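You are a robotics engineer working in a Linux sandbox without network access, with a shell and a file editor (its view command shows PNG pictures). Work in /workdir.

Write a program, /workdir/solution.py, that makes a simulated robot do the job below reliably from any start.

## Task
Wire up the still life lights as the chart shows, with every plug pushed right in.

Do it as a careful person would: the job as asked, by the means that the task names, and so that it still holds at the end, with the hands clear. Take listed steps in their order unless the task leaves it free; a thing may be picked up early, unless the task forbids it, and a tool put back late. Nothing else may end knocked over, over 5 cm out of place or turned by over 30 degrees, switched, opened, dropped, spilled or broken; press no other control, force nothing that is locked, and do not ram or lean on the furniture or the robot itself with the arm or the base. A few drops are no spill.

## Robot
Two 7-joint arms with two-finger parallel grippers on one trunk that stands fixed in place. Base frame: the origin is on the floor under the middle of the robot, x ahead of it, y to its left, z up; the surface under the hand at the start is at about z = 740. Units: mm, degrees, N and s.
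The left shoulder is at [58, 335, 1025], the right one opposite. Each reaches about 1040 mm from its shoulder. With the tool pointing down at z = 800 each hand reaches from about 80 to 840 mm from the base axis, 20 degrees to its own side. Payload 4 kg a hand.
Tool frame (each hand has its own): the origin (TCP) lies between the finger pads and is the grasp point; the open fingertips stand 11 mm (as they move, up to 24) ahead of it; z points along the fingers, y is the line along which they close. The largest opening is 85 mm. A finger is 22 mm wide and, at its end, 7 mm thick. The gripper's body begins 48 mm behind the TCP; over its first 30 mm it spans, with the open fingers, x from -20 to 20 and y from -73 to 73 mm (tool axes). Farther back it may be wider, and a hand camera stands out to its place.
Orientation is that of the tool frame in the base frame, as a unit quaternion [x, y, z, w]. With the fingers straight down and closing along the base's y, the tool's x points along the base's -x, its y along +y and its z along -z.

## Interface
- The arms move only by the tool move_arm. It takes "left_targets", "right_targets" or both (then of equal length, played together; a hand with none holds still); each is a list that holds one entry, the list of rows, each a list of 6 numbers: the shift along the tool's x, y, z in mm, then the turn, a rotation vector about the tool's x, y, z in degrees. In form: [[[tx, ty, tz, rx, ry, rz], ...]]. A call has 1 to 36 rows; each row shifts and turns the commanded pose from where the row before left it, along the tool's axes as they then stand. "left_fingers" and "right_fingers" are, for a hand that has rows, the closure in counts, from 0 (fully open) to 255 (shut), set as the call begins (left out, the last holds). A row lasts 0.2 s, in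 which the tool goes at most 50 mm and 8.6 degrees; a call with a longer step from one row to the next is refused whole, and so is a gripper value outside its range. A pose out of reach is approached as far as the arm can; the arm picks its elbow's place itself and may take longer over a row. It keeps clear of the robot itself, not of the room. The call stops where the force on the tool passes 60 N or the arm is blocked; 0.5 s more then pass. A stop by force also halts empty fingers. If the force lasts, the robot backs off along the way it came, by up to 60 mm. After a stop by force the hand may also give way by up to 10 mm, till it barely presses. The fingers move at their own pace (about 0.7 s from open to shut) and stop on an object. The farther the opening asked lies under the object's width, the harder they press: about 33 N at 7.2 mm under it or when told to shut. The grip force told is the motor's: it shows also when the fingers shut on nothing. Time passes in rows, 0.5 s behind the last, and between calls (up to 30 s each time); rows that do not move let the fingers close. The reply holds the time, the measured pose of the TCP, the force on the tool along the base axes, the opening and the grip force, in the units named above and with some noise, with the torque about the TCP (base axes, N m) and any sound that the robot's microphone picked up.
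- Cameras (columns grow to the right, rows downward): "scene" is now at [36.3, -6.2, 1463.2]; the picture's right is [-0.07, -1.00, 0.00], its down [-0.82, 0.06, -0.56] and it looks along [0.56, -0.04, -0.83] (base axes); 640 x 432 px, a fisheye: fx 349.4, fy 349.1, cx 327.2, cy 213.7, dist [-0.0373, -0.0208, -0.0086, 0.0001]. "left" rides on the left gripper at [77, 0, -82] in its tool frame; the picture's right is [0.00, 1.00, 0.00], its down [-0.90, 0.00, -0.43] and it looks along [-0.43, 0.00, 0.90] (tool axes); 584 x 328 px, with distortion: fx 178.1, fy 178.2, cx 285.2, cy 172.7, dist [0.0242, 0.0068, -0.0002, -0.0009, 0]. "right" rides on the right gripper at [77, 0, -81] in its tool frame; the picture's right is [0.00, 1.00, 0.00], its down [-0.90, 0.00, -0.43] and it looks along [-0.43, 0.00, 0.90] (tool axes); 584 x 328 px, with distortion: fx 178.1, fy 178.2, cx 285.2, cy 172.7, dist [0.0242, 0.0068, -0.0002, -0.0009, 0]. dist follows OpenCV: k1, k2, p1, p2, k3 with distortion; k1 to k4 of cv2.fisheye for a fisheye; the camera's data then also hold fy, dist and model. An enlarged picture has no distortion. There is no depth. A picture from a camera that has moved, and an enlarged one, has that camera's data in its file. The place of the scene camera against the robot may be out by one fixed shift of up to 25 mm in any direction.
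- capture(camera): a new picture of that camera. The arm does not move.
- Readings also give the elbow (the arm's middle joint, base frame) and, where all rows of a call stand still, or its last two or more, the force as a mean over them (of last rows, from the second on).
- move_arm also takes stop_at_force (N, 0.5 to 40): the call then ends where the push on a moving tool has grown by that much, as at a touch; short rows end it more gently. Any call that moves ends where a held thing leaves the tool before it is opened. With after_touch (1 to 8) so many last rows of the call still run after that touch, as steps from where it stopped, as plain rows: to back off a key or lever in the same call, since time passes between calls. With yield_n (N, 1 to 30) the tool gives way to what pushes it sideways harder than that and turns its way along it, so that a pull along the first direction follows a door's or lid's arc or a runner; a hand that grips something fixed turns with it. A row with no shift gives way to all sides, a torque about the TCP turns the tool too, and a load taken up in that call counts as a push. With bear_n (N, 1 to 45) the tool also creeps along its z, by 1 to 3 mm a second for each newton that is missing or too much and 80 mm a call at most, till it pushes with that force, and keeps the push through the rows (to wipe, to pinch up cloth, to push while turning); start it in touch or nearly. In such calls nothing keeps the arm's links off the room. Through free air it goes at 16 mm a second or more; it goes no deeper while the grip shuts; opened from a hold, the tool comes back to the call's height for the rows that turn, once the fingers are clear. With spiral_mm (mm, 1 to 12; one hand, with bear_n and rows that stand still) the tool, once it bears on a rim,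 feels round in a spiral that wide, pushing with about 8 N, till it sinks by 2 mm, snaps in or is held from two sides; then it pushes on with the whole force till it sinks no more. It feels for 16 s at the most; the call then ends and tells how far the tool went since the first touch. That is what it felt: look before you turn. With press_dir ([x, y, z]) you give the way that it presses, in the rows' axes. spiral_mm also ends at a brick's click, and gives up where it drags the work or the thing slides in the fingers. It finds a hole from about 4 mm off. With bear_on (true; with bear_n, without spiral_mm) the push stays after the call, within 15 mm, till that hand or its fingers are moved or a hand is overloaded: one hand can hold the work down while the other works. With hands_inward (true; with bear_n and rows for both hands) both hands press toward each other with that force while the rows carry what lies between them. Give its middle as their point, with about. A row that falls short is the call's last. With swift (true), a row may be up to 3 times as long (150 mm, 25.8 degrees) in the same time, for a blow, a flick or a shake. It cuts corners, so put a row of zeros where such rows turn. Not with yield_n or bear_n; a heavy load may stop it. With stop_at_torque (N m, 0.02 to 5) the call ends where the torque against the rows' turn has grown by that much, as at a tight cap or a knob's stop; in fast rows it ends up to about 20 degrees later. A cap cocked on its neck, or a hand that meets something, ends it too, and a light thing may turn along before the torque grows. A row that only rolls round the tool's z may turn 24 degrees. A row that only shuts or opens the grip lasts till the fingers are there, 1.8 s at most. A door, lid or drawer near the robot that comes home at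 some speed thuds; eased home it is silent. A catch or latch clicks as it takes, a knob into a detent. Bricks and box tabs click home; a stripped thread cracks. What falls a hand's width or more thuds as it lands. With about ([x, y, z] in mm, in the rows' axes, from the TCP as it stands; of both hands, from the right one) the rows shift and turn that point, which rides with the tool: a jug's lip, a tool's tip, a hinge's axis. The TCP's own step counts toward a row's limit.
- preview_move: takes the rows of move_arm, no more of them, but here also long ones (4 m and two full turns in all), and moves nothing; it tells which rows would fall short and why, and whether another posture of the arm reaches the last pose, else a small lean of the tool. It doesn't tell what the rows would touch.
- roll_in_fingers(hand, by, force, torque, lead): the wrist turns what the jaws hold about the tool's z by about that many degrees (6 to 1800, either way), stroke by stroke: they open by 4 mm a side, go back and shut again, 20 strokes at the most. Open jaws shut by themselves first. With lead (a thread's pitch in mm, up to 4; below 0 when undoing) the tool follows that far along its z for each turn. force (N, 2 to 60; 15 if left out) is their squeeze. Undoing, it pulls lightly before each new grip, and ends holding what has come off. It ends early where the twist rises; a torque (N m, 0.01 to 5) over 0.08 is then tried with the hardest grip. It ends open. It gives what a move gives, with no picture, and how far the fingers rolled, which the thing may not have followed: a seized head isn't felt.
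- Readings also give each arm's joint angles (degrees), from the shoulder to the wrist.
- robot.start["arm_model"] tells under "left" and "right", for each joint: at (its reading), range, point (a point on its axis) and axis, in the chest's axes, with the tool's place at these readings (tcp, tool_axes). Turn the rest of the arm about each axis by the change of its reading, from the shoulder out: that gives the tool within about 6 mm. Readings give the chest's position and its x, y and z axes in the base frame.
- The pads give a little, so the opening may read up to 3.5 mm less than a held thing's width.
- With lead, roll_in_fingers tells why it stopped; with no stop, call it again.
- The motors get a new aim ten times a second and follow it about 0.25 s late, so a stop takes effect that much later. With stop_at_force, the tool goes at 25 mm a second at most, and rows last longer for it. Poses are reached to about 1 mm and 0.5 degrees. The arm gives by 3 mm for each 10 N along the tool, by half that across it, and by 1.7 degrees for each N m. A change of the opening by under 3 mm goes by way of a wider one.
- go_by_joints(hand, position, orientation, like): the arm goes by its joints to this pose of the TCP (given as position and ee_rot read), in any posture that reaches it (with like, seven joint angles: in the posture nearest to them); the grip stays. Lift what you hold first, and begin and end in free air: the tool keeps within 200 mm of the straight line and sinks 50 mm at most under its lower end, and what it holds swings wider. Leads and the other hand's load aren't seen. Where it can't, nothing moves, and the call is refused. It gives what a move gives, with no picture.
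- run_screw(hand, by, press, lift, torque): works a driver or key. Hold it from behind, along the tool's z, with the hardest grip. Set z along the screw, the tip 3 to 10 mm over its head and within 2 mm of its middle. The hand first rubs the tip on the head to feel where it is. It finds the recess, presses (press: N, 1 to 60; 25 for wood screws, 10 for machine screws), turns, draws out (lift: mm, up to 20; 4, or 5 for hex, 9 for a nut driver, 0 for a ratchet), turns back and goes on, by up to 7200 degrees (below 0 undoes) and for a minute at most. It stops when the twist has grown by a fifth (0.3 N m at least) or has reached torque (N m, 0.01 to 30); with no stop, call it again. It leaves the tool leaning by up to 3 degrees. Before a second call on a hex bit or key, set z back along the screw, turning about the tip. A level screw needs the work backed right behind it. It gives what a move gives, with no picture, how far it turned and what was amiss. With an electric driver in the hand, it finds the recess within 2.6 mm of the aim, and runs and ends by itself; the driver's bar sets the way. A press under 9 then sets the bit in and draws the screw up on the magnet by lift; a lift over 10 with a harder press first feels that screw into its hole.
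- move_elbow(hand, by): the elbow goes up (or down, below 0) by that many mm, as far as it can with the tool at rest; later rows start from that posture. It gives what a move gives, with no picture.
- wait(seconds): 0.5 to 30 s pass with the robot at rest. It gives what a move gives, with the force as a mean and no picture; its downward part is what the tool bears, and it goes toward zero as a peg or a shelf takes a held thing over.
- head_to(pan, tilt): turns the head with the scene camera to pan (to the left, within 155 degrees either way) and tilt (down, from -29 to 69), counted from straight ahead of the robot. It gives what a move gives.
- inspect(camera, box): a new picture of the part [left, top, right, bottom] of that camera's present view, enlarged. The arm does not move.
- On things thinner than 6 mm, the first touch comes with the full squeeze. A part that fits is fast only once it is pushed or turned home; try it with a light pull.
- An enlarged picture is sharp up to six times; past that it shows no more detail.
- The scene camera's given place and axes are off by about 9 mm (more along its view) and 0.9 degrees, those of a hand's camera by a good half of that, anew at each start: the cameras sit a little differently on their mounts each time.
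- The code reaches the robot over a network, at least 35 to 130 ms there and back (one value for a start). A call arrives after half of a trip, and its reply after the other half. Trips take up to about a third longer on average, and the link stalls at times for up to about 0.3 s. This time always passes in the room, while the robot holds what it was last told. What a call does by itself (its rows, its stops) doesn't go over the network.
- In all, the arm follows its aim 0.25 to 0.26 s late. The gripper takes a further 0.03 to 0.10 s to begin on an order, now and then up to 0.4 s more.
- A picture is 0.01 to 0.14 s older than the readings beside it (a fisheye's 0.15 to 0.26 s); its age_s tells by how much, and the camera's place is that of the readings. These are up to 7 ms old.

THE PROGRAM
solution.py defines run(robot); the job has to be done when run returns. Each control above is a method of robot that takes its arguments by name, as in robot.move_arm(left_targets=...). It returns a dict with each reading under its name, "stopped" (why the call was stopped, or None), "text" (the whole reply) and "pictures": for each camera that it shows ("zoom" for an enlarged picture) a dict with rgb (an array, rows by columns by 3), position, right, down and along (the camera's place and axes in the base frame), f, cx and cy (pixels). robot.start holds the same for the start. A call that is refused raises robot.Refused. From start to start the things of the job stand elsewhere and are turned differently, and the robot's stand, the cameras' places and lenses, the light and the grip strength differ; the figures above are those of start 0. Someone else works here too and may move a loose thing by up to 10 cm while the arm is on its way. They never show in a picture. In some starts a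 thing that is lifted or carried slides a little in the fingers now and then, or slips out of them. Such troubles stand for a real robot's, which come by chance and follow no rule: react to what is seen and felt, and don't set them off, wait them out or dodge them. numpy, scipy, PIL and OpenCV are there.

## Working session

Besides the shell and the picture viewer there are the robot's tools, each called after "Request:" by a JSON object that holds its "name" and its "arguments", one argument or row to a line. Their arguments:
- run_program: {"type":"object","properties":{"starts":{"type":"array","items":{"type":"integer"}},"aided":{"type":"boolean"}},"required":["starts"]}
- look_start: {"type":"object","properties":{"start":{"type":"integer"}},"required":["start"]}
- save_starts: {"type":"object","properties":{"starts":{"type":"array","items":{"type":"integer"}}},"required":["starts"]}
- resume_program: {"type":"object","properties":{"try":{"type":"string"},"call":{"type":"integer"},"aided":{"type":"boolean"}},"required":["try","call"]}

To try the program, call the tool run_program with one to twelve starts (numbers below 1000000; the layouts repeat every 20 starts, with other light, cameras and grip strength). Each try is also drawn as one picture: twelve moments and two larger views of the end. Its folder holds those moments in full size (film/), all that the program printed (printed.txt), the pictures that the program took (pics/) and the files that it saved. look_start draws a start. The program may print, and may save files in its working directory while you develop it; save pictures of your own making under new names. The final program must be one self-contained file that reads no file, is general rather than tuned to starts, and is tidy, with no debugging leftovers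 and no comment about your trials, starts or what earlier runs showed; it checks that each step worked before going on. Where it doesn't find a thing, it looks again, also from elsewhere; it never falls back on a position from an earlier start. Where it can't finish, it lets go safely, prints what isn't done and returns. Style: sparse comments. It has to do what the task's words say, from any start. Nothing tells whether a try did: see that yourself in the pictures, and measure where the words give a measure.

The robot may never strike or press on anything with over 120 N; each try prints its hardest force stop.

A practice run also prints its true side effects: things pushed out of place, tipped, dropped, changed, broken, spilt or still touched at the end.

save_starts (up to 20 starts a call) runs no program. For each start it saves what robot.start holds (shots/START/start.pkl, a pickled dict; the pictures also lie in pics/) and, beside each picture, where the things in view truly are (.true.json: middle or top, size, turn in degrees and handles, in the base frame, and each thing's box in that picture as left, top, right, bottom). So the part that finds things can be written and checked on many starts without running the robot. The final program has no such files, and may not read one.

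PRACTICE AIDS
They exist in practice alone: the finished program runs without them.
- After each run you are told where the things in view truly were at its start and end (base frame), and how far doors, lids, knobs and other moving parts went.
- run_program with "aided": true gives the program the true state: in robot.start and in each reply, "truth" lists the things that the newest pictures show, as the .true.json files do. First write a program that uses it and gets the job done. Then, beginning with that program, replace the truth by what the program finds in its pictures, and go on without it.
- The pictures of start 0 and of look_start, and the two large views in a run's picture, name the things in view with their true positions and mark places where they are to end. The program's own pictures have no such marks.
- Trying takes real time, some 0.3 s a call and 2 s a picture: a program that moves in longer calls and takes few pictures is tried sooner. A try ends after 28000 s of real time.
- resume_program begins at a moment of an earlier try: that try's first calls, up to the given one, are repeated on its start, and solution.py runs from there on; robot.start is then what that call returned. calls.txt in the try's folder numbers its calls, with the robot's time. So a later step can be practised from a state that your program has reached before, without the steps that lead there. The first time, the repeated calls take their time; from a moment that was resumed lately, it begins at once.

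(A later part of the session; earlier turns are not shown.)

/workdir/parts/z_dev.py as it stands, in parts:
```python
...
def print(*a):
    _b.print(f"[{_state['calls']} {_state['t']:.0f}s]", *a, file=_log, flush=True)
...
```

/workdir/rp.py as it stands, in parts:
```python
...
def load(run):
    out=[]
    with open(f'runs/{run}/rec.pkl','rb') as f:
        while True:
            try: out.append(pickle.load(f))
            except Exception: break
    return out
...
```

```bash
cd /workdir && cat parts/c_job.py
```

```text
# ---------------------------------------------------------------- the table

APRON = 270  # depth of the free table in front of the row of devices


class Bench:
    """What the scene camera tells: where the devices stand and where the loose leads lie."""

    def __init__(self, robot):
        self.robot = robot
        self.devices = [Device("dimmer", "grey", 210, 100, 75, {"IN": 75, "1": 25, "2": -25, "3": -75}),
                        Device("battery", "grey", 100, 100, 85, {"OUT": 0}),
                        *(Device(f"{c} spotlight", c, 64, 100, 85, {c.upper(): 0}) for c in ("red", "blue", "cream"))]
        self.dimmer = self.devices[0]
        self.owner = {socket: device for device in self.devices for socket in device.sockets}
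        self.seated = set()
        self.shift, self.trued = np.zeros(3), False
        self.overview = self.table = self.allowed = None
        self.views = []

    @property
    def origin(self):
        """The middle of the row's front, on the table."""
        return np.array([np.median([d.face[0] for d in self.devices]), self.dimmer.face[1], TABLE_Z])

    def socket(self, name):
        return self.owner[name].socket(name)

    def true_up(self, dimmer):
        """Takes over the dimmer's place as a hand measured it, and with it the scene camera's error."""
        if not self.trued:
            self.shift, self.trued = dimmer.face - self.dimmer.face, True
            for device in self.devices:
                device.face = device.face + self.shift
        self.dimmer.face, self.dimmer.yaw = dimmer.face, dimmer.yaw

    def zoom(self, corners):
        pixels = self.overview.pixel(np.array(corners) - self.shift)
        box = np.clip([pixels.min(0), pixels.max(0)], 0, self.overview.rgb.shape[1::-1])
        picture = self.robot.inspect(camera="scene", box=[int(c) for c in box.ravel()])["pictures"]["zoom"]
        return View({**picture, "position": picture["position"] + self.shift}, tone=self.overview.tone)

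    def locate_devices(self, plan, rim):
        free = plan.rgb.max(-1) > 0
        for device in self.devices:
            score, point, yaw = match_device(plan, device, range(-36, 37, 3), free, rim)
            if score >= 0.5:
                face = at_height(point, SOCKET_Z) - FOOT_INSET * ahead(yaw)
                if not self.trued or gap(face, device.face) > 14:
                    device.face, device.yaw = face, yaw
            elif device.face is None:
                raise Trouble(f"the {device.name} is not in sight")
            free &= ~plan.within(device.face, device.width / 2 + 20)

    def look_round(self, pan=0, tilt=55):
        self.robot.head_to(pan=pan, tilt=tilt)
        self.overview = View(self.robot.capture(camera="scene")["pictures"]["scene"])
        self.overview.tone = table_tone(Plan([self.overview], (400, -450), (850, 450), TABLE_Z, 4).rgb)
        self.locate_devices(Plan([self.overview], (350, -650), (950, 650), TABLE_Z, 3), 6)

    def survey(self):
        middle = self.origin
        self.views = [self.zoom([middle + (x, y + side, 0) for x in (-310, 80) for side in (-240, 240)])
                      for y in (-50, 370, -470)]
        self.locate_devices(Plan(self.views, middle[:2] - (160, 520), middle[:2] + (120, 520), TABLE_Z, 2), 4)
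        self.table = Plan(self.views, middle[:2] - (340, 700), middle[:2] + (80, 600), PLUG_Z, 1)
        self.allowed = self.open_table()

    def open_table(self):
        """The part of the table's plan that neither a device nor a seated plug hides."""
        plan, eye = self.table, self.views[0].origin
        hidden = np.zeros(plan.rgb.shape[:2], np.uint8)
        solids = [[d.face + u * ahead(d.yaw) + w * ahead(d.yaw + 90) + (z - 40) * UP for u in (0, d.depth + 30)
                   for w in (-d.width / 2 - 15, d.width / 2 + 15) for z in (0, 135)] for d in self.devices]
        solids += [[self.socket(s) + u * ahead(self.owner[s].yaw) + w * ahead(self.owner[s].yaw + 90)
                    for u in (0, -38) for w in (-12, 12)] for s in self.seated]
        for corners in solids:
            rays = np.array(corners) - eye
            flat = eye + rays * ((plan.low[2] - eye[2]) / rays[:, 2:])
            outline = ((flat - plan.low)[:, 1::-1] / plan.step).astype(np.int32)
            cv2.fillConvexPoly(hidden, cv2.convexHull(outline), 1)
        return hidden == 0

    def loose_plugs(self, colour):
        return [p for p in find_plugs(self.table, colour, self.allowed, 2) if p.score > 0.85]

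    def lead_area(self, colour, right, left):
        """The area of a lead that lies on the table between two lines."""
        x, y = self.table.points[..., 0] - self.origin[0], self.table.points[..., 1]
        zone = self.allowed & (y > right) & (y < left) & (x > -APRON) & (x < -25)
        return (self.table.mask(colour)[zone] > 0.6).sum() * self.table.step ** 2

    def clearance(self, pose):
        """How far the gripper at this pose stays, sideways, from the devices and seated plugs that reach up to it."""
        points, least = pose.place(SHELL), np.inf
        for d in self.devices:
            u, w = (points - d.face) @ ahead(d.yaw), (points - d.face) @ ahead(d.yaw + 90)
            boxes = [(0, 0, d.width / 2, d.height)] + ([(25, 0, 48, 135)] if "spot" in d.name else [])
            boxes += [(-40, side, 8, 47) for name, side in d.sockets.items() if name in self.seated]
            for front, side, half, height in boxes:
                low = points[:, 2] < TABLE_Z + height + 4
                least = min(least, np.maximum(front - u, np.abs(w - side) - half)[low].min(initial=np.inf))
        return least

    def free_spots(self, colour, goal, hands):
        """Places for a plug that are clear of the other leads, the best first."""
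        others = np.max([self.table.mask(c) for c in COLOURS if c != colour], 0) > 0.6
        room = ndimage.distance_transform_edt(~(others & self.allowed)) * self.table.step
        front = min(d.face[0] for d in self.devices if abs(d.face[1] - goal[1]) < 250 or d is self.dimmer)
        spots = np.array([(front - x, goal[1] + y, PLUG_Z) for x in range(80, 220, 10) for y in range(-400, 401, 10)])
        clear = np.min([self.table.value(room, spots + (u, 0, 0)) for u in (-25, -10, 5, 20)], 0)
        cost = 15 * np.maximum(0, 26 - clear) + np.abs(spots[:, 1] - goal[1]) + 0.5 * np.abs(front - 95 - spots[:, 0])
        for hand in hands:
            cost += 20 * np.maximum(0, np.hypot(spots[:, 0] - 110, spots[:, 1] - hand.shoulder[1]) - 660)
        return spots[np.argsort(cost)]


def clutter(plan, plug, pose):
    """The area of leads where the fingertips would come down beside a plug."""
    u, w = np.mgrid[-14:15, -20:21]
    points = pose.place([0, 0, GRIP_DEPTH]) + u[..., None] * ahead(pose.yaw) + w[..., None] * ahead(pose.yaw + 90)
    own = np.abs((points - plug.centre) @ ahead(plug.yaw + 90)) < 11
    leads = np.max([plan.value(plan.mask(c), points) * ~(own & (c in (plug.colour, "black"))) for c in COLOURS], 0)
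    return float((leads > 0.6).sum())


def grasp_pose(plug, skew=0):
    tilt = TILT + np.clip(plug.pitch, -12, 12)
    pose = pose_with([0, 0, GRIP_DEPTH], plug.centre - GRIP_BEHIND * ahead(plug.yaw + skew), plug.yaw + skew, tilt)
    lowest = pose.place([[11, 0, FINGER_REACH], [-11, 0, FINGER_REACH]])[:, 2].min()
    return pose.shifted(max(0, TABLE_Z + 1 - lowest) * UP)


# ---------------------------------------------------------------- the job

WIRING = {"white": ("3", "BLUE"), "green": ("2", "CREAM"), "black": ("IN", "OUT"), "yellow": ("1", "RED")}


class Job:
    def __init__(self, robot):
        self.robot, self.readings = robot, dict(robot.start)
        self.hands = [Hand(robot, name, self.readings) for name in ("left", "right")]
        self.bench = Bench(robot)
        self.wiring, self.hold = WIRING, None
        self.brought, self.set_aside, self.relaid = set(), Counter(), Counter()
        self.misses = []

    # -------- measuring

    def survey(self):
        for hand in self.hands:
            hand.park()
        self.bench.survey()

    def calibrate(self, hand):
        """Finds how the hand's camera sits on its mount, from the dimmer's sockets seen from several sides."""
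        dimmer, sightings, misfit = replace(self.bench.dimmer), [], np.inf
        stands = [((-100, 0, 100), 0, 28), ((-70, -40, 65), 28, 15), ((-70, 40, 65), -28, 15),
                  ((-105, 0, 50), 0, 25), ((-55, 0, 115), 0, 5)]
        for (x, y, z), yaw, tilt in stands:
            point = dimmer.face + x * ahead(dimmer.yaw) + y * ahead(dimmer.yaw + 90) + z * UP
            hand.attempt(Pose(point, yaw, tilt), fingers=0, pause=3)
            view = hand.look(dimmer.face - 10 * UP, 330)
            if not sightings:
                dimmer = sight_front(view, dimmer, 50) or dimmer
            rings = find_rings(view, dimmer, dimmer.sockets, 12, 10)
            if len(rings) >= (2 if sightings else 3):
                sightings.append((view.picture, rings))
                hand.fix, dimmer.face, dimmer.yaw, misfit = fit_mount(sightings, dimmer)
            elif not sightings:
                break
        note(f"  calib {len(sightings)} {hand.fix} {dimmer.face} {dimmer.yaw:.1f} {misfit:.2f}")
        if len(sightings) < 4 or misfit > 1.0:
            hand.fix = np.zeros(6)
            raise Trouble(f"the {hand.name} camera did not see the dimmer's sockets well")
        self.bench.true_up(dimmer)
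        hand.calibrated = True

    def examine(self, hand, plug, skew):
        """Measures a plug from two stands above it."""
        views = []
        for offset, height in ((65, CARRY_Z), (0, CARRY_Z - 25)):
            pose = grasp_pose(plug, skew).at(height)
            stands = [pose.shifted(side * offset * ahead(pose.yaw + 90)) for side in (1, -1)]
            pose = min(stands, key=lambda p: max(gap(p.point, hand.shoulder), 560) + 4 * max(0, 10 - hand.twist(p)))
            if self.bench.clearance(pose) < 10:
                pose = pose.at(CARRY_Z + 35)
            hand.attempt(pose, fingers=WIDE if skew else AJAR, pause=3)
            views.append(hand.look(plug.centre, 150 if offset == 0 else 190))
            reach = 15 if offset == 0 else 32
            plan = Plan(views[-1:], plug.centre[:2] - 80, plug.centre[:2] + 80, plug.centre[2], 0.75)
            found = [p for p in find_plugs(plan, plug.colour, plan.within(plug.centre, reach + 15), 0.5)
                     if p.score > 0.8 and gap(p.centre, plug.centre) < reach and abs(wrap(p.yaw - plug.yaw)) < 25]
            if not found:
                raise Trouble(f"the {plug.colour} plug is not where it was seen")
            nearest = min(found, key=lambda p: gap(p.centre, plug.centre))
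            plug, misfit = fit_plug(views, nearest, 0.3 if len(views) == 1 else 10)
        note(f"  plug {plug.centre - self.bench.origin} yaw {plug.yaw:.1f} pitch {plug.pitch:.1f} misfit {misfit:.2f}")
        if misfit > 0.5:
            raise Trouble(f"the {plug.colour} plug's outline is unclear")
        if plug.centre[2] < PLUG_Z + 2.5 and abs(plug.pitch) < 5:
            flat, _ = fit_plug(views[1:], replace(plug, centre=at_height(plug.centre, PLUG_Z), pitch=0.0), 0.01)
            plug = replace(flat, pitch=0.0)
        return plug

    def sight_socket(self, hand, socket):
        """Measures where a socket is by its ring, and which way it faces by its device's foot."""
        device = self.bench.owner[socket]
        view = hand.look(device.face - 20 * UP, device.width + 160)
        ring = find_ring(view, device.socket(socket), device.yaw, 16, 12)
        if ring is None:
            raise Trouble(f"the {socket} socket is not where it was seen")
        place = view.hit(ring, SOCKET_Z)
        note(f"  {socket} off {place - device.socket(socket)} yaw {device.yaw:.1f}")
        device.pin(socket, place, device.yaw)
        front = sight_front(view, device, 3 + abs(device.sockets[socket]) / 15)
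        if front:
            device.pin(socket, place, front.yaw)
        note(f"  yaw {device.yaw:.1f} {bool(front)}")

    # -------- handling

    def pick(self, hand, plug, skew):
        self.misses.append(plug.centre)
        plug = self.examine(hand, plug, skew)
        pose = grasp_pose(plug, skew)
        if self.bench.clearance(pose) < 2:
            raise Trouble(f"the {plug.colour} plug lies too near a device")
        hand.move(pose.at(hand.point[2]), pose.shifted(45 * UP), pause=0)
        hand.move(pose.shifted(14 * UP), stop_at_force=6)
        hand.settle(pose.shifted(14 * UP), 1.0)
        hand.attempt(pose, step=3, stop_at_force=4)
        if hand.point[2] > pose.point[2] + 0.7 and hand.read("ft_force")[2] < 2:
            hand.attempt(pose, step=1, stop_at_force=4)
        hand.grip(SHUT)
        note(f"  grasp off {hand.point - pose.point} force {hand.read('ft_force')} width {hand.opening}")
        if not 11 < hand.opening < 14.5:
            raise Trouble(f"the {plug.colour} plug is not squarely in the fingers")
        centre = (plug.centre - hand.point) @ hand.axes * [1, 0, 1]
        exact = plug.pitch == 0 or abs(plug.pitch) < 12 and self.relaid[plug.colour] % 2 == 1
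        self.hold = Hold(hand, plug.colour, centre, np.clip(hand.pose.tilt - plug.pitch, -10, 35), exact)
        self.carry(hand.pose.shifted(12 * UP), step=6, pause=0)
        hand.look(hand.pose.place(centre), 60)
        self.misses.pop()

    def carry(self, *poses, **options):
        hand = self.hold.hand
        try:
            hand.move(*poses, **options)
        finally:
            if hand.opening < 2:
                self.hold = None
        if hand.opening < 10:
            raise Trouble("the plug slipped in the fingers")

    def swing_over(self, landing, end):
        """Lifts the held lead clear of the table, and lays it from the landing to the end pose."""
        hold, hand = self.hold, self.hold.hand
        lane = self.bench.origin[0] - 130
        start = np.array([lane, hand.point[1], 0])
        self.brought.discard(hold.colour)
        self.carry(hand.pose.at(CARRY_Z), hold.hanging(start, HANG_Z - 90), step=24, blend=3, pause=3)
        self.carry(hold.hanging(start), hold.hanging(np.array([lane, landing[1], 0])), step=40, blend=SWING_ROWS)
        self.carry(*hold.laying(landing), step=18, blend=3, pause=0)
        self.carry(end, step=22, blend=3)

    def lay_down(self, spot, yaw=0):
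        hand, pose = self.hold.hand, self.hold.pose(spot, yaw)
        self.carry(pose.at(CARRY_Z), pose.shifted(45 * UP), step=25, pause=0)
        hand.attempt(pose.shifted(0.5 * UP), step=5, stop_at_force=3)
        self.let_go(hand)

    def lay_aside(self, goal, *other_hands):
        """Lays the held plug on a free place near the goal, to be taken up anew."""
        hold = self.hold
        hands = [hold.hand, *other_hands]
        for spot in self.bench.free_spots(hold.colour, goal, hands)[:160:8]:
            pose = hold.pose(spot, 0)
            if self.bench.clearance(pose) > 5 and all(hand.reaches(pose.at(CARRY_Z), pose) for hand in hands):
                note(f"  aside at {spot - self.bench.origin}")
                self.relaid[hold.colour] += 1
                return self.lay_down(spot)
        raise Trouble("there is no free place on the table")

    def let_go(self, hand):
        hand.grip(AJAR)
        self.hold = None
        hand.attempt(hand.pose.at(max(CARRY_Z, hand.point[2])), pause=0)

    def plug_in(self, socket):
        hold, hand, device = self.hold, self.hold.hand, self.bench.owner[socket]
        self.sight_socket(hand, socket)
        pose = hold.before(device, socket, 14)
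        self.carry(pose.shifted(-6 * ahead(device.yaw) + 55 * UP), step=20, pause=0)
        self.carry(pose, stop_at_force=5)
        hand.settle(pose, 1.0)
        view = hand.look(hand.pose.place(hold.centre) + 12 * ahead(device.yaw), 100)
        ring = find_ring(view, device.socket(socket), device.yaw, 4, 4)
        if ring is None:
            raise Trouble(f"the {socket} socket is not in front of the plug")
        note(f"  ring off {view.hit(ring, SOCKET_Z) - device.socket(socket)}")
        device.pin(socket, view.hit(ring, SOCKET_Z), device.yaw)
        pose = hold.before(device, socket, 3)
        self.carry(pose, step=4, pause=3)
        hand.settle(pose, 0.7)
        if not self.push_home(device, socket):
            self.carry(hand.pose.shifted(-30 * ahead(device.yaw)), step=5)
            raise Trouble(f"the {hold.colour} plug did not go into {socket}")
        self.bench.seated.add(socket)
        self.relaid[hold.colour] = 0
        self.let_go(hand)

    def push_home(self, device, socket):
        hand, inward = self.hold.hand, ahead(device.yaw)
        flush = self.hold.before(device, socket, -PIN)
        for stroke in (PIN + 5.5, 2.5, 2.5, 2.5):
            reply = hand.send(hand.rows([hand.pose.shifted(stroke * inward)], 2) + [STILL], stop_at_force=15)
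            note(f"  push {hand.point - flush.point} force {hand.read('ft_force')}")
            if "snap" in reply["text"]:
                return True
            if reply["stopped"] or (flush.point - hand.point) @ inward > 5:
                break
        return False

    # -------- deciding

    def open_sockets(self, colour):
        return [s for s in self.wiring[colour] if s not in self.bench.seated]

    def loose_plugs(self, colour):
        plugs = self.bench.loose_plugs(colour)[:len(self.open_sockets(colour))]
        note(f" {colour} plugs {[(p.centre[:2] - self.bench.origin[:2], round(p.yaw), round(p.score, 2)) for p in plugs]}")
        return plugs

    def best_grasp(self, plugs, hands):
        """The (hand, plug, skew) that promises the cleanest grasp, or None."""
        options = []
        for plug in plugs:
            missed = sum(gap(plug.centre, miss) < 20 for miss in self.misses)
            for skew in (0, 15, -15, 30, -30):
                pose = grasp_pose(plug, skew)
                cost = 3 * abs(skew) + clutter(self.bench.table, plug, pose) + 300 * missed - 100 * plug.score
                if missed < 3 and self.bench.clearance(pose) > 6:
                    options += [(cost + 0.2 * gap(pose.point, hand.shoulder), hand, plug, skew) for hand in hands]
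        for cost, hand, plug, skew in sorted(options, key=lambda option: option[0]):
            pose = grasp_pose(plug, skew)
            if gap(pose.point, hand.shoulder) < 850 and hand.reaches(pose.at(CARRY_Z), pose):
                note(f" {hand.name} takes {plug.centre[:2] - self.bench.origin[:2]} skew {skew} cost {cost:.0f}")
                return hand, plug, skew
        return None

    def take(self, plugs, hands, goal):
        """Picks up a plug with one of these hands and tells if it did; else the other hand brings it nearer."""
        grasp = self.best_grasp(plugs, hands)
        if grasp:
            self.pick(*grasp)
            return True
        grasp = self.best_grasp(plugs, [hand for hand in self.hands if hand not in hands])
        if not grasp:
            raise Trouble("no hand can take a plug")
        self.pick(*grasp)
        self.carry(grasp[0].pose.at(CARRY_Z), stop_at_force=5)
        self.lay_aside(goal, *hands[:1])
        return False

    def in_the_way(self, colour):
        """A loose lead of the other side that lies where this side's leads are to go."""
        place = {c: [self.bench.socket(s)[1] - self.bench.origin[1] for s in sockets] for c, sockets in self.wiring.items()}
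        ours = [c for c in place if (sum(place[c]) > 0) == (sum(place[colour]) > 0)]
        span = self.bench.origin[1] + np.array([place[c] for c in ours])
        for other in reversed(list(self.wiring)):
            if other not in ours and len(self.open_sockets(other)) == 2 and self.set_aside[other] < 3:
                margin = 0 if self.set_aside[other] else 60
                if self.bench.lead_area(other, span.min() - margin, span.max() + margin) > 250:
                    return other
        return None

    def clear_away(self, colour):
        """Moves a loose lead to the free end of the table, beyond the row."""
        note(f"CLEAR {colour}")
        hand, origin = self.hands[1], self.bench.origin
        taken = any(self.bench.lead_area(c, origin[1] - 700, origin[1] - 480) > 500 for c in COLOURS if c != colour)
        spot = at_height(origin + (-80, -490 if taken else -625, 0), PLUG_Z)
        if self.take(self.loose_plugs(colour), [hand], origin):
            yaw = min(0, hand.bearing(spot) + 12)
            self.swing_over(spot + (-30, 55, 0), self.hold.pose(spot, yaw).at(CARRY_Z))
            self.set_aside[colour] += 1
            self.lay_down(spot, yaw)

    def bring(self, colour):
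        """Carries a loose lead to its sockets and plugs the held end in."""
        note(f"BRING {colour}")
        near, far = self.wiring[colour]
        device, origin = self.bench.owner[near], self.bench.origin
        outward = np.sign(self.bench.socket(far)[1] - self.bench.socket(near)[1])
        landings = {}
        for hand in self.hands:
            hold = Hold(hand, colour)
            for beyond in (20, -15, -50, -100):
                landing = np.array([min(origin[0], self.bench.socket(far)[0]) - 115, self.bench.socket(far)[1] + outward * beyond, 0])
                if hand.reaches(hold.hanging(landing), *hold.laying(landing), *self.plugging(hold, near)):
                    landings[hand] = landing
                    break
        if self.take(self.loose_plugs(colour), list(landings), origin):
            note(f"  landing {landings[self.hold.hand][:2] - origin[:2]}")
            self.swing_over(landings[self.hold.hand], self.hold.lookout(device, near))
            self.brought.add(colour)
            self.plug_in(near) if self.hold.exact else self.lay_aside(device.socket(near))

    def plugging(self, hold, socket):
        device = self.bench.owner[socket]
        return [hold.lookout(device, socket), hold.before(device, socket, 14), hold.before(device, socket, -PIN - 12)]

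    def connect(self, colour):
        """Plugs in one more end of a lead that lies near its sockets."""
        note(f"CONNECT {colour}")
        plugs, sockets = self.loose_plugs(colour), self.open_sockets(colour)
        if not plugs:
            self.brought.discard(colour)
            raise Trouble(f"no {colour} plug is in sight")
        socket, plug = min(((s, p) for s in sockets for p in plugs),
                           key=lambda pair: gap(self.bench.socket(pair[0]), pair[1].centre)
                           + 200 * sum(gap(pair[1].centre, miss) < 20 for miss in self.misses))
        goal = self.bench.socket(socket)
        hands = [hand for hand in self.hands if hand.reaches(*self.plugging(Hold(hand, colour), socket))]
        if self.take([plug], hands, goal):
            self.carry(self.hold.hand.pose.at(CARRY_Z), stop_at_force=5, pause=0)
            if not self.hold.exact:
                return self.lay_aside(goal)
            self.carry(self.hold.lookout(self.bench.owner[socket], socket), step=25, pause=3)
            self.plug_in(socket)

    def advance(self, colour):
        if len(self.open_sockets(colour)) < 2 or colour in self.brought:
            return self.connect(colour)
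        other = self.in_the_way(colour)
        self.clear_away(other) if other else self.bring(colour)

    def recover(self):
        """Sets down what is held and brings the hands up."""
        if self.hold:
            hand = self.hold.hand
            try:
                self.carry(hand.pose.at(max(CARRY_Z, hand.point[2])), stop_at_force=6)
                self.lay_aside(hand.point)
            except Trouble as trouble:
                note("TROUBLE2", trouble)
                if self.hold:
                    hand.attempt(replace(hand.pose, tilt=TILT).at(TABLE_Z + 30), stop_at_force=4)
        for hand in self.hands:
            if not hand.resting:
                self.let_go(hand)

    def run(self):
        for hand in self.hands:
            hand.fold()
        self.bench.look_round()
        tries = Counter()
        while True:
            left = [c for c in self.wiring if self.open_sockets(c) and tries[c] < 9]
            if not left:
                break
            tries[left[0]] += 1
            try:
                self.survey()
                for hand in self.hands:
                    if not hand.calibrated:
                        self.calibrate(hand)
                        hand.park()
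                        if hand is self.hands[-1]:
                            self.survey()
                self.advance(left[0])
            except Trouble as trouble:
                note("TROUBLE", trouble)
                self.recover()
        self.survey()
        print("seated", sorted(self.bench.seated))


def run(robot):
    Job(robot).run()
```

```bash
cd /workdir && cat parts/z_dev.py mk.py sm.py lg.sh pv.py rp.py; ls; ls runs | tail -30
```

```text
# ---- development hooks
import builtins as _b, traceback as _tb, pickle as _pk
np.set_printoptions(precision=1, suppress=True, linewidth=200)
_log = open("log.txt", "w"); _rec = open("rec.pkl", "wb")
_state = {"calls": 0, "t": 0}
def print(*a):
    _b.print(f"[{_state['calls']} {_state['t']:.0f}s]", *a, file=_log, flush=True)
note = print
def _keep(n, k, r):
    r = dict(r); r["pictures"] = {c: {**p, "rgb": cv2.imencode(".png", p["rgb"])[1]} for c, p in r.get("pictures", {}).items()}
    _pk.dump((n, k, r), _rec); _rec.flush()
class _Spy:
    def __init__(s, r): s._r = r; s.start = r.start; s.Refused = r.Refused; _keep("start", {}, r.start)
    def __getattr__(s, n):
        def f(**k):
            try:
                r = getattr(s._r, n)(**k)
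            except s.Refused as e:
                _state["calls"] += 1; _keep(n, k, {"refused": str(e)}); print("    > refused", n, str(e)[:120]); raise
            _keep(n, k, r)
            _state["calls"] += 1
            _state["t"] = r.get("time", _state["t"])
            if n != "preview_move":
                for l in r["text"].split("\n"):
                    if l.startswith(("heard", "stopped")) or "out of reach" in l: print("    >", l[:130])
            if r.get("truth"): _state["truth"] = r["truth"]
            return r
        return f
_run = run
def run(robot):
    try:
        _run(_Spy(robot))
    except Exception:
        print(_tb.format_exc()); _b.print("CRASH")
import sys
extra=[a for a in sys.argv[1:] if a.startswith('x_')]
parts=['a_vision','b_hand','c_job']+extra+([] if 'final' in sys.argv else ['z_dev'])
src=''.join(open(f'parts/{p}.py').read() for p in parts)
compile(src,'solution.py','exec'); open('solution.py','w').write(src)
import sys,re,glob
for d in sorted(glob.glob(f'runs/{sys.argv[1]}_start*')):
    L=open(d+'/log.txt').read().split('\n')
    ev=[]
    for l in L:
        m=re.match(r'\[(\d+) (\d+)s\] +(.*)',l)
        if not m:
            if l.strip(): ev.append(l.strip()[:100])
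            continue
        t=m[3]
        if re.search(r'TROUBLE|aside|pop|thud|reach|refused|left the|blocked|Traceback|TUG|SEARCH|not done|Not done|NOTE',t): ev.append(f'[{m[1]}]'+re.sub(r' +',' ',t)[:95])
    last=[l for l in L if l][-1]
    print(d[5:],'|',' ; '.join(ev),'|',last[:14],'OK' if "'1', '2', '3', 'BLUE', 'CREAM', 'IN', 'OUT', 'RED'" in last or 'All' in last else last[14:90])
#!/bin/bash
# compact log
sed -E 's/ +/ /g; s/: the force on the tool.*//; s/\[ /[/g; s/array//g' runs/$1/log.txt | awk '{k=$0; sub(/^\[[^]]*\]/,"",k); if(k!=p) print; p=k}' | cut -c1-170
import sys; from rp import *
R=load(sys.argv[1]); sel=[]
for a in sys.argv[2:]:
    lo,hi=(a.split('-')+[a])[:2]; sel+=list(range(int(lo),int(hi)+1))
ims=[]
for n in sel:
  if n<len(R):
    for c,p in dec(R[n][2])['pictures'].items():
        im=p['rgb'][:,:,::-1]
        if im.shape[0]>340: im=cv2.resize(im[int(im.shape[0]*.15):int(im.shape[0]*.15)+400],None,fx=.82,fy=.82,interpolation=cv2.INTER_AREA)
        im=im[:328,:584].copy(); cv2.putText(im,str(n),(4,16),0,.55,(0,255,255),2)
        ims.append(cv2.copyMakeBorder(im,0,330-im.shape[0],0,586-im.shape[1],0))
while len(ims)%3: ims.append(ims[0]*0)
im=np.vstack([np.hstack(ims[i:i+3]) for i in range(0,len(ims),3)])
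cv2.imwrite('tmp/a.png',cv2.resize(im,None,fx=.8,fy=.8,interpolation=cv2.INTER_AREA)); print(len(ims))
import pickle,cv2,numpy as np,builtins
np.set_printoptions(precision=2,suppress=True,linewidth=200)
def load(run):
    out=[]
    with open(f'runs/{run}/rec.pkl','rb') as f:
        while True:
            try: out.append(pickle.load(f))
            except Exception: break
    return out
def dec(r):
    r=dict(r); r['pictures']={c:{**p,'rgb':cv2.imdecode(p['rgb'],1)} for c,p in r['pictures'].items()}; return r
class End(BaseException): pass
class Fake:
    class Refused(Exception): pass
    def __init__(s,run,stop=10**9): s.R=load(run); s.start=dec(s.R[0][2]); s.i=0; s.stop=stop
    def __getattr__(s,n):
        def f(**k):
            s.i+=1
            if s.i>=len(s.R) or s.i>s.stop or s.R[s.i][0]!=n: raise End(f'{s.i} wanted {n} had {s.R[s.i][0] if s.i<len(s.R) else None}')
            return dec(s.R[s.i][2])
        return f
def code():
    G={}
    import types,sys
    m=types.ModuleType('sol'); sys.modules['sol']=m
    exec(compile(''.join(open(f'parts/{p}.py').read() for p in ('a_vision','b_hand','c_job')),'sol','exec'),m.__dict__); return m
ba0.py
good_012.py
good_013.py
lay.py
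lg.sh
lib0.py
mk.py
mont.py
old
ortho0.py
parts
pics
pv.py
rp.py
runs
sheet.py
shots
sm.py
solution.py
start0
stats0.py
stats1.py
t3.py
t4.py
t5.py
t6.py
t7.py
t_vis.py
t_vis2.py
tmp
007_start35
007_start37
007_start39
008_start0
009_start0
009_start27
010_start0
010_start27
010_start31
010_start35
011_start0
011_start27
011_start31
011_start35
012_start0
012_start27
012_start31
012_start35
013_start41
013_start42
013_start43
013_start44
013_start45
013_start46
013_start48
013_start49
013_start50
013_start52
013_start53
013_start54
```

```bash
cd /workdir && python sm.py 013; ./lg.sh 013_start48 | tail -75
```

```text
013_start41 |  | [335 590s] sea OK
013_start42 | [195]aside at [ -91.6 -306. 6.5] | [357 615s] sea OK
013_start43 |  | [353 624s] sea OK
013_start44 |  | [352 604s] sea OK
013_start45 |  | [342 601s] sea OK
013_start46 | [239]aside at [-102.4 75. 6.5] | [380 638s] sea OK
013_start48 | [116]TROUBLE the white plug did not go into 3 ; [118]aside at [-107.5 -74.6 6.5] ; [383]> heard: pop ; [383]TROUBLE the yellow plug did not go into RED ; [385]aside at [-111.5 286.3 6.5] | [425 701s] sea OK
013_start49 |  | [351 586s] sea OK
013_start50 | [204]aside at [-100. -320.4 6.5] | [378 636s] sea OK
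013_start52 | [254]> right hand out of reach, approached as far as the arm can: row 1 (row 1: joint 3, 4 at its en | [361 608s] sea OK
013_start53 |  | [335 596s] sea OK
013_start54 | [51]> right hand out of reach, approached as far as the arm can: row 8 (row 8: joint 1 at its end ( ; [51]TROUBLE the right hand fell short of its goal ; [62]aside at [-113. -533.1 6.5] ; [268]TROUBLE the black plug did not go into IN ; [270]aside at [-102.5 72.2 6.5] | [420 702s] sea OK
[211 368s] yaw -1.8 True
[214 372s] ring off [0.3 0.2 0. ]
[217 378s] > heard: snap
[217 378s] push [-1.6 0.2 0. ] force [-8.5 2.9 -0.4]
[224 386s] CONNECT green
[224 386s] green plugs [(([-99., -286.]), -76, 1.29)]
[227 386s] right takes [-99. -286.] skew 0 cost -54
[231 394s] plug [-102.9 -284.6 6.2] yaw -76.6 pitch -2.1 misfit 0.06
[237 404s] grasp off [-0.5 -0.2 -0.3] force [0.1 0.6 0.2] width 12.8
[242 413s] CREAM off [-3.3 2.5 0. ] yaw 0.0
[242 413s] yaw 1.0 True
[246 418s] ring off [0.3 -0.2 0. ]
[248 423s] push [-0.5 0.3 0.4] force [-7.8 2. 1.8]
[249 424s] > heard: snap
[249 424s] push [1.7 0.3 0.3] force [-7.9 0.9 2.5]
[256 431s] BRING black
[258 431s] black plugs [(([-74., -490.]), -6, 1.04), (([-118., -468.]), -14, 0.98)]
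[259 431s] right takes [-74. -490.] skew 0 cost -16
[263 440s] plug [-79. -489.6 5.6] yaw -4.6 pitch -0.7 misfit 0.05
[267 446s] grasp off [2.3 -0.2 0.4] force [-0.5 -0.6 -0.1] width 13.0
[269 447s] landing [-131. 199.9]
[274 467s] IN off [-1.1 -0.6 0. ] yaw -1.8
[274 467s] yaw -1.3 True
[278 473s] ring off [-0. -0.2 0. ]
[280 477s] > heard: snap
[280 477s] push [-1.3 1.2 -0.1] force [-6.2 0.5 2.8]
[287 489s] CONNECT black
[287 489s] black plugs [(([-120., 187.]), 58, 1.23)]
[290 489s] left takes [-120. 187.] skew 0 cost -43
[294 497s] plug [-119.3 184.5 6.7] yaw 56.8 pitch -1.6 misfit 0.03
[300 506s] grasp off [0.1 -0.9 -0.7] force [0.8 0. 0.7] width 13.3
[305 514s] OUT off [0.5 -3. 0. ] yaw 3.0
[305 514s] yaw 3.0 True
[309 520s] ring off [0.3 0. 0. ]
[311 524s] push [-3.8 0.2 0. ] force [-9.2 2. 1.9]
[312 525s] > heard: snap
[312 525s] push [-0.6 0.6 -0.1] force [-6.8 -0.4 -0.9]
[319 532s] BRING yellow
[321 532s] yellow plugs [(([-71., -628.]), -26, 1.22), (([-130., -587.]), -32, 1.12)]
[322 532s] right takes [-71. -628.] skew 0 cost -18
[326 541s] plug [-80.3 -624.6 6.8] yaw -24.5 pitch -2.2 misfit 0.05
[331 549s] grasp off [-0.8 0.1 -0.3] force [0.4 0. -0.2] width 12.8
[333 550s] landing [-115. 328.8]
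[338 572s] 1 off [-0.3 -0.2 0. ] yaw -1.3
[338 572s] yaw -1.3 True
[341 577s] ring off [0. 0.2 0. ]
[345 584s] push [-2.5 1.3 0.9] force [-10.5 0.1 4.5]
[346 585s] > heard: snap
[346 585s] push [1.4 1.2 1.1] force [-6.9 -0.6 3.2]
[353 599s] CONNECT yellow
[353 599s] yellow plugs [(([-108., 302.]), 80, 1.29)]
[356 599s] left takes [-108. 302.] skew 0 cost -54
[360 607s] plug [-105.7 299. 6.9] yaw 78.5 pitch -2.2 misfit 0.06
[365 615s] grasp off [-0.5 -0.5 0.1] force [0.2 -0.1 0.1] width 12.8
[370 624s] RED off [3.1 -2.8 0. ] yaw 3.0
[370 624s] yaw -1.0 True
[375 631s] ring off [0.3 -0.2 0. ]
[379 638s] push [-1.6 0.3 -0. ] force [-6.7 0.7 2.4]
[380 639s] push [-0.2 0.4 -0.2] force [-8.2 1. 1.7]
[381 640s] push [-0.1 0.4 -0.2] force [-12.5 1.1 1.6]
[382 642s] push [-0. 1. -0.] force [-15.2 -0.4 3.4]
[383 644s] > heard: pop
[383 644s] TROUBLE the yellow plug did not go into RED
[385 648s] aside at [-111.5 286.3 6.5]
[396 662s] CONNECT yellow
[396 662s] yellow plugs [(([-114., 286.]), 44, 1.29)]
[399 662s] left takes [-114. 286.] skew 0 cost -55
[403 669s] plug [-113. 283.8 7.4] yaw 44.6 pitch -3.8 misfit 0.08
[407 676s] grasp off [1.4 -1.8 -0.3] force [-0.4 0.1 -0.2] width 12.9
[412 684s] RED off [-1. -0.2 0. ] yaw -1.0
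[412 684s] yaw -1.0 True
[415 689s] ring off [0.3 -0. 0. ]
[418 694s] > heard: snap
[418 694s] push [-0.5 -1. 0.2] force [-7.1 1.4 4.4]
[425 701s] seated ['1', '2', '3', 'BLUE', 'CREAM', 'IN', 'OUT', 'RED']
```

```bash
cd /workdir && ls runs/013_start48; cat runs/013_start48/printed.txt | tail -30; ls runs/013_start48/film; cat lay.py; df -h . | tail -1
```

```text
calls.txt
film
film.png
log.txt
pics
printed.txt
rec.pkl
solution.py
00_0s.png
01_23s.png
02_59s.png
03_83s.png
04_115s.png
05_169s.png
06_212s.png
07_295s.png
08_372s.png
09_464s.png
10_638s.png
11_701s.png
from rp import *
import json
m=code()
ims=[]
for i in range(20):
    s=pickle.load(open(f'shots/{i}/start.pkl','rb'))
    v=m.View(s['pictures']['scene'])
    T=json.load(open(f'shots/{i}/pics/000_scene.true.json'))['things']
    b=[t for t in T if 'battery' in t['name']]
    c=np.array(b[0]['centre'])-[50,190,0] if b else np.array([600,0,0])
    p=m.Plan([v],c[:2]-[380,520],c[:2]+[60,620],742,2.4)
    im=np.ascontiguousarray(np.clip(p.rgb*1.25,0,255).astype(np.uint8)[::-1,::-1,::-1])
    cv2.putText(im,f'{i} {c[0]:.0f} {c[1]:.0f}',(4,16),0,.5,(0,255,255),1)
    ims.append(im)
h=min(i.shape[0] for i in ims); w=min(i.shape[1] for i in ims)
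ims=[i[:h,:w] for i in ims]
cv2.imwrite('tmp/a.png',np.vstack([np.hstack(ims[i:i+4]) for i in range(0,20,4)]))
/dev/vda        252G  3.2G   78G   4% /
```

```bash
cd /workdir && cat > t8.py <<'E'
from rp import *
import sys
R=load(sys.argv[1])
for n in range(int(sys.argv[2]),int(sys.argv[3])+1):
    name,k,r=R[n]
    L=[l for l in r.get('text','').split('\n') if not l.startswith(('chest','head','right_' if 'left_targets' in k else 'left_')) and 'joint' not in l[:14] and 'elbow' not in l[:14]]
    print(n,name,{a:(b if 'targets' not in a else len(b[0])) for a,b in k.items()},' | '.join(L)[:520])
E
python t8.py 013_start48 376 384; python - <<'E'
import sys; sys.path.insert(0,'/workdir')
import os; os.chdir('/workdir')
from rp import *
R=load('013_start48'); print(R[379][2].keys()); print(R[379][2]['text']); print(R[383][2]['text'])
E
```

```text
376 move_arm {'left_targets': 6} time: 633.1 | left_position: [500.1, 260.4, 801.2] | left_ee_rot: [0.009, 0.996, 0.0, 0.087] | left_ft_force: [-0.3, -0.9, -0.4] | left_mean force: [0.28, -0.19, -0.04] | left_wrist_torque: [0.0, 0.02, 0.02] | left_gripper_width: 12.8 | left_finger_force: 23.1
377 move_arm {'left_targets': 4} time: 634.4 | left_position: [501.2, 259.3, 800.0] | left_ee_rot: [0.009, 0.997, -0.004, 0.083] | left_ft_force: [0.0, 0.9, -0.3] | left_mean force: [-0.09, -0.29, -0.32] | left_wrist_torque: [-0.01, 0.01, -0.02] | left_gripper_width: 12.8 | left_finger_force: 22.7
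378 move_arm {'left_targets': 4} time: 635.8 | left_position: [500.1, 260.1, 800.1] | left_ee_rot: [0.004, 0.996, 0.0, 0.087] | left_ft_force: [-0.1, -1.2, 0.4] | left_mean force: [0.16, 0.11, -0.07] | left_wrist_torque: [0.01, 0.01, 0.04] | left_gripper_width: 12.8 | left_finger_force: 23.2
379 move_arm {'left_targets': 9, 'stop_at_force': 15} time: 638.1 | left_position: [511.8, 260.2, 800.3] | left_ee_rot: [0.004, 0.997, 0.001, 0.083] | left_ft_force: [-6.7, 0.7, 2.4] | left_wrist_torque: [0.02, 0.04, 0.02] | left_gripper_width: 12.8 | left_finger_force: 22.7
380 move_arm {'left_targets': 3, 'stop_at_force': 15} time: 639.3 | left_position: [513.2, 260.3, 800.1] | left_ee_rot: [0.004, 0.997, 0.001, 0.082] | left_ft_force: [-8.2, 1.0, 1.7] | left_wrist_torque: [0.02, 0.13, 0.04] | left_gripper_width: 12.8 | left_finger_force: 22.6
381 move_arm {'left_targets': 3, 'stop_at_force': 15} time: 640.4 | left_position: [513.3, 260.3, 800.1] | left_ee_rot: [0.004, 0.997, 0.002, 0.08] | left_ft_force: [-12.5, 1.1, 1.6] | left_wrist_torque: [0.03, 0.17, 0.11] | left_gripper_width: 12.8 | left_finger_force: 23.0
382 move_arm {'left_targets': 3, 'stop_at_force': 15} time: 641.6 | left_position: [513.4, 260.9, 800.3] | left_ee_rot: [0.008, 0.997, -0.001, 0.08] | left_ft_force: [-15.2, -0.4, 3.4] | left_wrist_torque: [-0.01, 0.2, 0.04] | left_gripper_width: 12.8 | left_finger_force: 22.8
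383 move_arm {'left_targets': 8} time: 643.7 | left_position: [493.2, 260.2, 800.2] | left_ee_rot: [0.007, 0.996, -0.003, 0.088] | left_ft_force: [0.4, -0.2, -0.2] | left_mean force: [-0.01, 0.07, -0.45] | left_wrist_torque: [0.01, 0.0, 0.03] | left_gripper_width: 12.8 | left_finger_force: 23.4 | heard: pop
384 move_arm {'left_targets': 4, 'stop_at_force': 6} time: 647.7 | left_position: [492.6, 260.1, 874.3] | left_ee_rot: [0.007, 0.996, -0.003, 0.088] | left_ft_force: [0.7, 0.0, 0.2] | left_mean force: [0.08, -0.27, 0.19] | left_wrist_torque: [0.0, -0.01, -0.02] | left_gripper_width: 12.8 | left_finger_force: 23.1
dict_keys(['stopped', 'text', 'time', 'left_position', 'left_ee_rot', 'left_ft_force', 'left_wrist_torque', 'left_gripper_width', 'left_finger_force', 'left_joint angles', 'left_elbow', 'right_position', 'right_ee_rot', 'right_ft_force', 'right_wrist_torque', 'right_gripper_width', 'right_finger_force', 'right_joint angles', 'right_elbow', "left joints allow a turn about the tool's z of", 'chest position', 'chest axes', 'head pan, tilt', 'pictures'])
time: 638.1
left_position: [511.8, 260.2, 800.3]
left_ee_rot: [0.004, 0.997, 0.001, 0.083]
left_ft_force: [-6.7, 0.7, 2.4]
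left_wrist_torque: [0.02, 0.04, 0.02]
left_gripper_width: 12.8
left_finger_force: 22.7
left_joint angles: [-3.4, 36.4, -18.8, 112.6, 30.6, 26.1, 142.6]
left_elbow: [307.1, 351.6, 1367.7]
right_position: [60.2, -560.0, 1000.1]
right_ee_rot: [0.887, 0.461, 0.0, 0.001]
right_ft_force: [0.3, 0.1, -0.7]
right_wrist_torque: [0.01, 0.03, 0.01]
right_gripper_width: 24.7
right_finger_force: 0.1
right_joint angles: [-85.2, -7.9, 4.4, 122.7, 0.6, 65.0, 144.2]
right_elbow: [51.7, -273.8, 1439.3]
left joints allow a turn about the tool's z of: [60.0, -360.0]
chest position: [-0.2, 0.0, 1024.8]
chest axes: [[1.0, 0.0, 0.0002], [0.0, 1.0, 0.0], [-0.0002, 0.0, 1.0]]
head pan, tilt: [-0.1, 55.0]
time: 643.7
left_position: [493.2, 260.2, 800.2]
left_ee_rot: [0.007, 0.996, -0.003, 0.088]
left_ft_force: [0.4, -0.2, -0.2]
left_mean force: [-0.01, 0.07, -0.45]
left_wrist_torque: [0.01, 0.0, 0.03]
left_gripper_width: 12.8
left_finger_force: 23.4
left_joint angles: [-3.1, 34.7, -18.2, 116.7, 31.7, 22.9, 141.1]
left_elbow: [296.3, 348.2, 1369.5]
right_position: [60.3, -560.0, 1000.0]
right_ee_rot: [0.887, 0.461, 0.0, 0.001]
right_ft_force: [0.8, 0.4, 0.1]
right_mean force: [-0.07, 0.09, -0.24]
right_wrist_torque: [-0.01, -0.03, -0.01]
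right_gripper_width: 24.7
right_finger_force: 0.0
right_joint angles: [-85.2, -7.9, 4.4, 122.7, 0.7, 65.0, 144.2]
right_elbow: [51.7, -273.8, 1439.3]
left joints allow a turn about the tool's z of: [70.0, -360.0]
chest position: [0.0, 0.0, 1024.8]
chest axes: [[1.0, 0.0, 0.0], [0.0, 1.0, 0.0], [0.0, 0.0, 1.0]]
head pan, tilt: [-0.1, 55.0]
heard: pop
```

```bash
cd /workdir && python - <<'E'
import pickle,cv2,numpy as np
ims=[]
for s in (27,28,30,31,35,39):
    D=pickle.load(open(f'runs/007_start{s}/D.pkl','rb'))
    p=D[4]
    if isinstance(p,(tuple,list)): p=[q for q in p if isinstance(q,dict)][0]
    if 'pictures' in p: p=list(p['pictures'].values())[0]
    im=p['rgb']
    if im.ndim<3: im=cv2.imdecode(im,1)
    print(im.shape)
    ims.append(cv2.resize(im[:,:,::-1],(560,378)))
cv2.imwrite('tmp/a.png',np.vstack([np.hstack(ims[:3]),np.hstack(ims[3:])]))
E
python -c "
import json;T=json.load(open('/workdir/shots/0/pics/000_scene.true.json'))
for t in T['things']: print({k:v for k,v in t.items() if k!='box'})"
```

```text
(640, 640, 3)
(640, 640, 3)
(640, 640, 3)
(640, 640, 3)
(640, 640, 3)
(640, 640, 3)
{'name': 'green lead', 'centre': [513.0, 130.0, 742.0], 'corners': [[447.0, 121.0, 742.0], [539.0, 56.0, 742.0], [598.0, 159.0, 746.0], [476.0, 193.0, 742.0]], 'top_z': 746.0}
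{'name': 'green plug', 'centre': [584.0, 214.0, 746.0], 'size': [13.0, 13.0, 46.0], 'yaw': -54.0, 'tilt': 90, 'foot_top_z': [740.0, 753.0]}
{'name': 'green plug', 'centre': [613.0, 173.0, 746.0], 'size': [13.0, 13.0, 46.0], 'yaw': -48.0, 'tilt': 90, 'foot_top_z': [740.0, 753.0]}
{'name': 'white lead', 'centre': [497.0, 35.0, 744.0], 'corners': [[447.0, 80.0, 744.0], [454.0, -27.0, 742.0], [575.0, -8.0, 746.0], [523.0, 99.0, 749.0]], 'top_z': 749.0}
{'name': 'white plug', 'centre': [609.0, 33.0, 746.0], 'size': [13.0, 13.0, 46.0], 'yaw': -100.0, 'tilt': 90, 'foot_top_z': [739.0, 754.0]}
{'name': 'white plug', 'centre': [595.0, -14.0, 746.0], 'size': [13.0, 13.0, 46.0], 'yaw': -106.0, 'tilt': 90, 'foot_top_z': [740.0, 753.0]}
{'name': 'black lead', 'centre': [488.0, -139.0, 742.0], 'corners': [[421.0, -140.0, 742.0], [505.0, -214.0, 742.0], [576.0, -119.0, 746.0], [460.0, -72.0, 742.0]], 'top_z': 746.0}
{'name': 'black plug', 'centre': [570.0, -65.0, 746.0], 'size': [13.0, 13.0, 46.0], 'yaw': -61.0, 'tilt': 90, 'foot_top_z': [740.0, 753.0]}
{'name': 'black plug', 'centre': [594.0, -109.0, 746.0], 'size': [13.0, 13.0, 46.0], 'yaw': -61.0, 'tilt': 90, 'foot_top_z': [740.0, 753.0]}
{'name': 'yellow lead', 'centre': [425.0, -266.0, 740.0], 'corners': [[364.0, -236.0, 731.0], [416.0, -340.0, 743.0], [513.0, -280.0, 746.0], [415.0, -195.0, 743.0]], 'top_z': 746.0}
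{'name': 'yellow plug', 'centre': [528.0, -230.0, 746.0], 'size': [13.0, 13.0, 46.0], 'yaw': -84.0, 'tilt': 90, 'foot_top_z': [739.0, 754.0]}
{'name': 'yellow plug', 'centre': [533.0, -278.0, 746.0], 'size': [13.0, 13.0, 46.0], 'yaw': -84.0, 'tilt': 90, 'foot_top_z': [739.0, 754.0]}
{'name': 'cream spotlight', 'centre': [749.0, -290.0, 807.0], 'size': [70.0, 128.0, 134.0], 'yaw': -90.0, 'tilt': 0, 'foot_top_z': [740.0, 874.0]}
{'name': 'red spotlight', 'centre': [732.0, 306.0, 807.0], 'size': [84.0, 122.0, 134.0], 'yaw': -89.0, 'tilt': 0, 'foot_top_z': [740.0, 874.0]}
{'name': 'blue spotlight', 'centre': [750.0, -185.0, 807.0], 'size': [79.0, 129.0, 134.0], 'yaw': -90.0, 'tilt': 0, 'foot_top_z': [740.0, 874.0]}
{'name': 'battery pack', 'centre': [735.0, 190.0, 782.0], 'size': [100.0, 100.0, 85.0], 'yaw': -90.0, 'tilt': 0, 'foot_top_z': [740.0, 825.0]}
```

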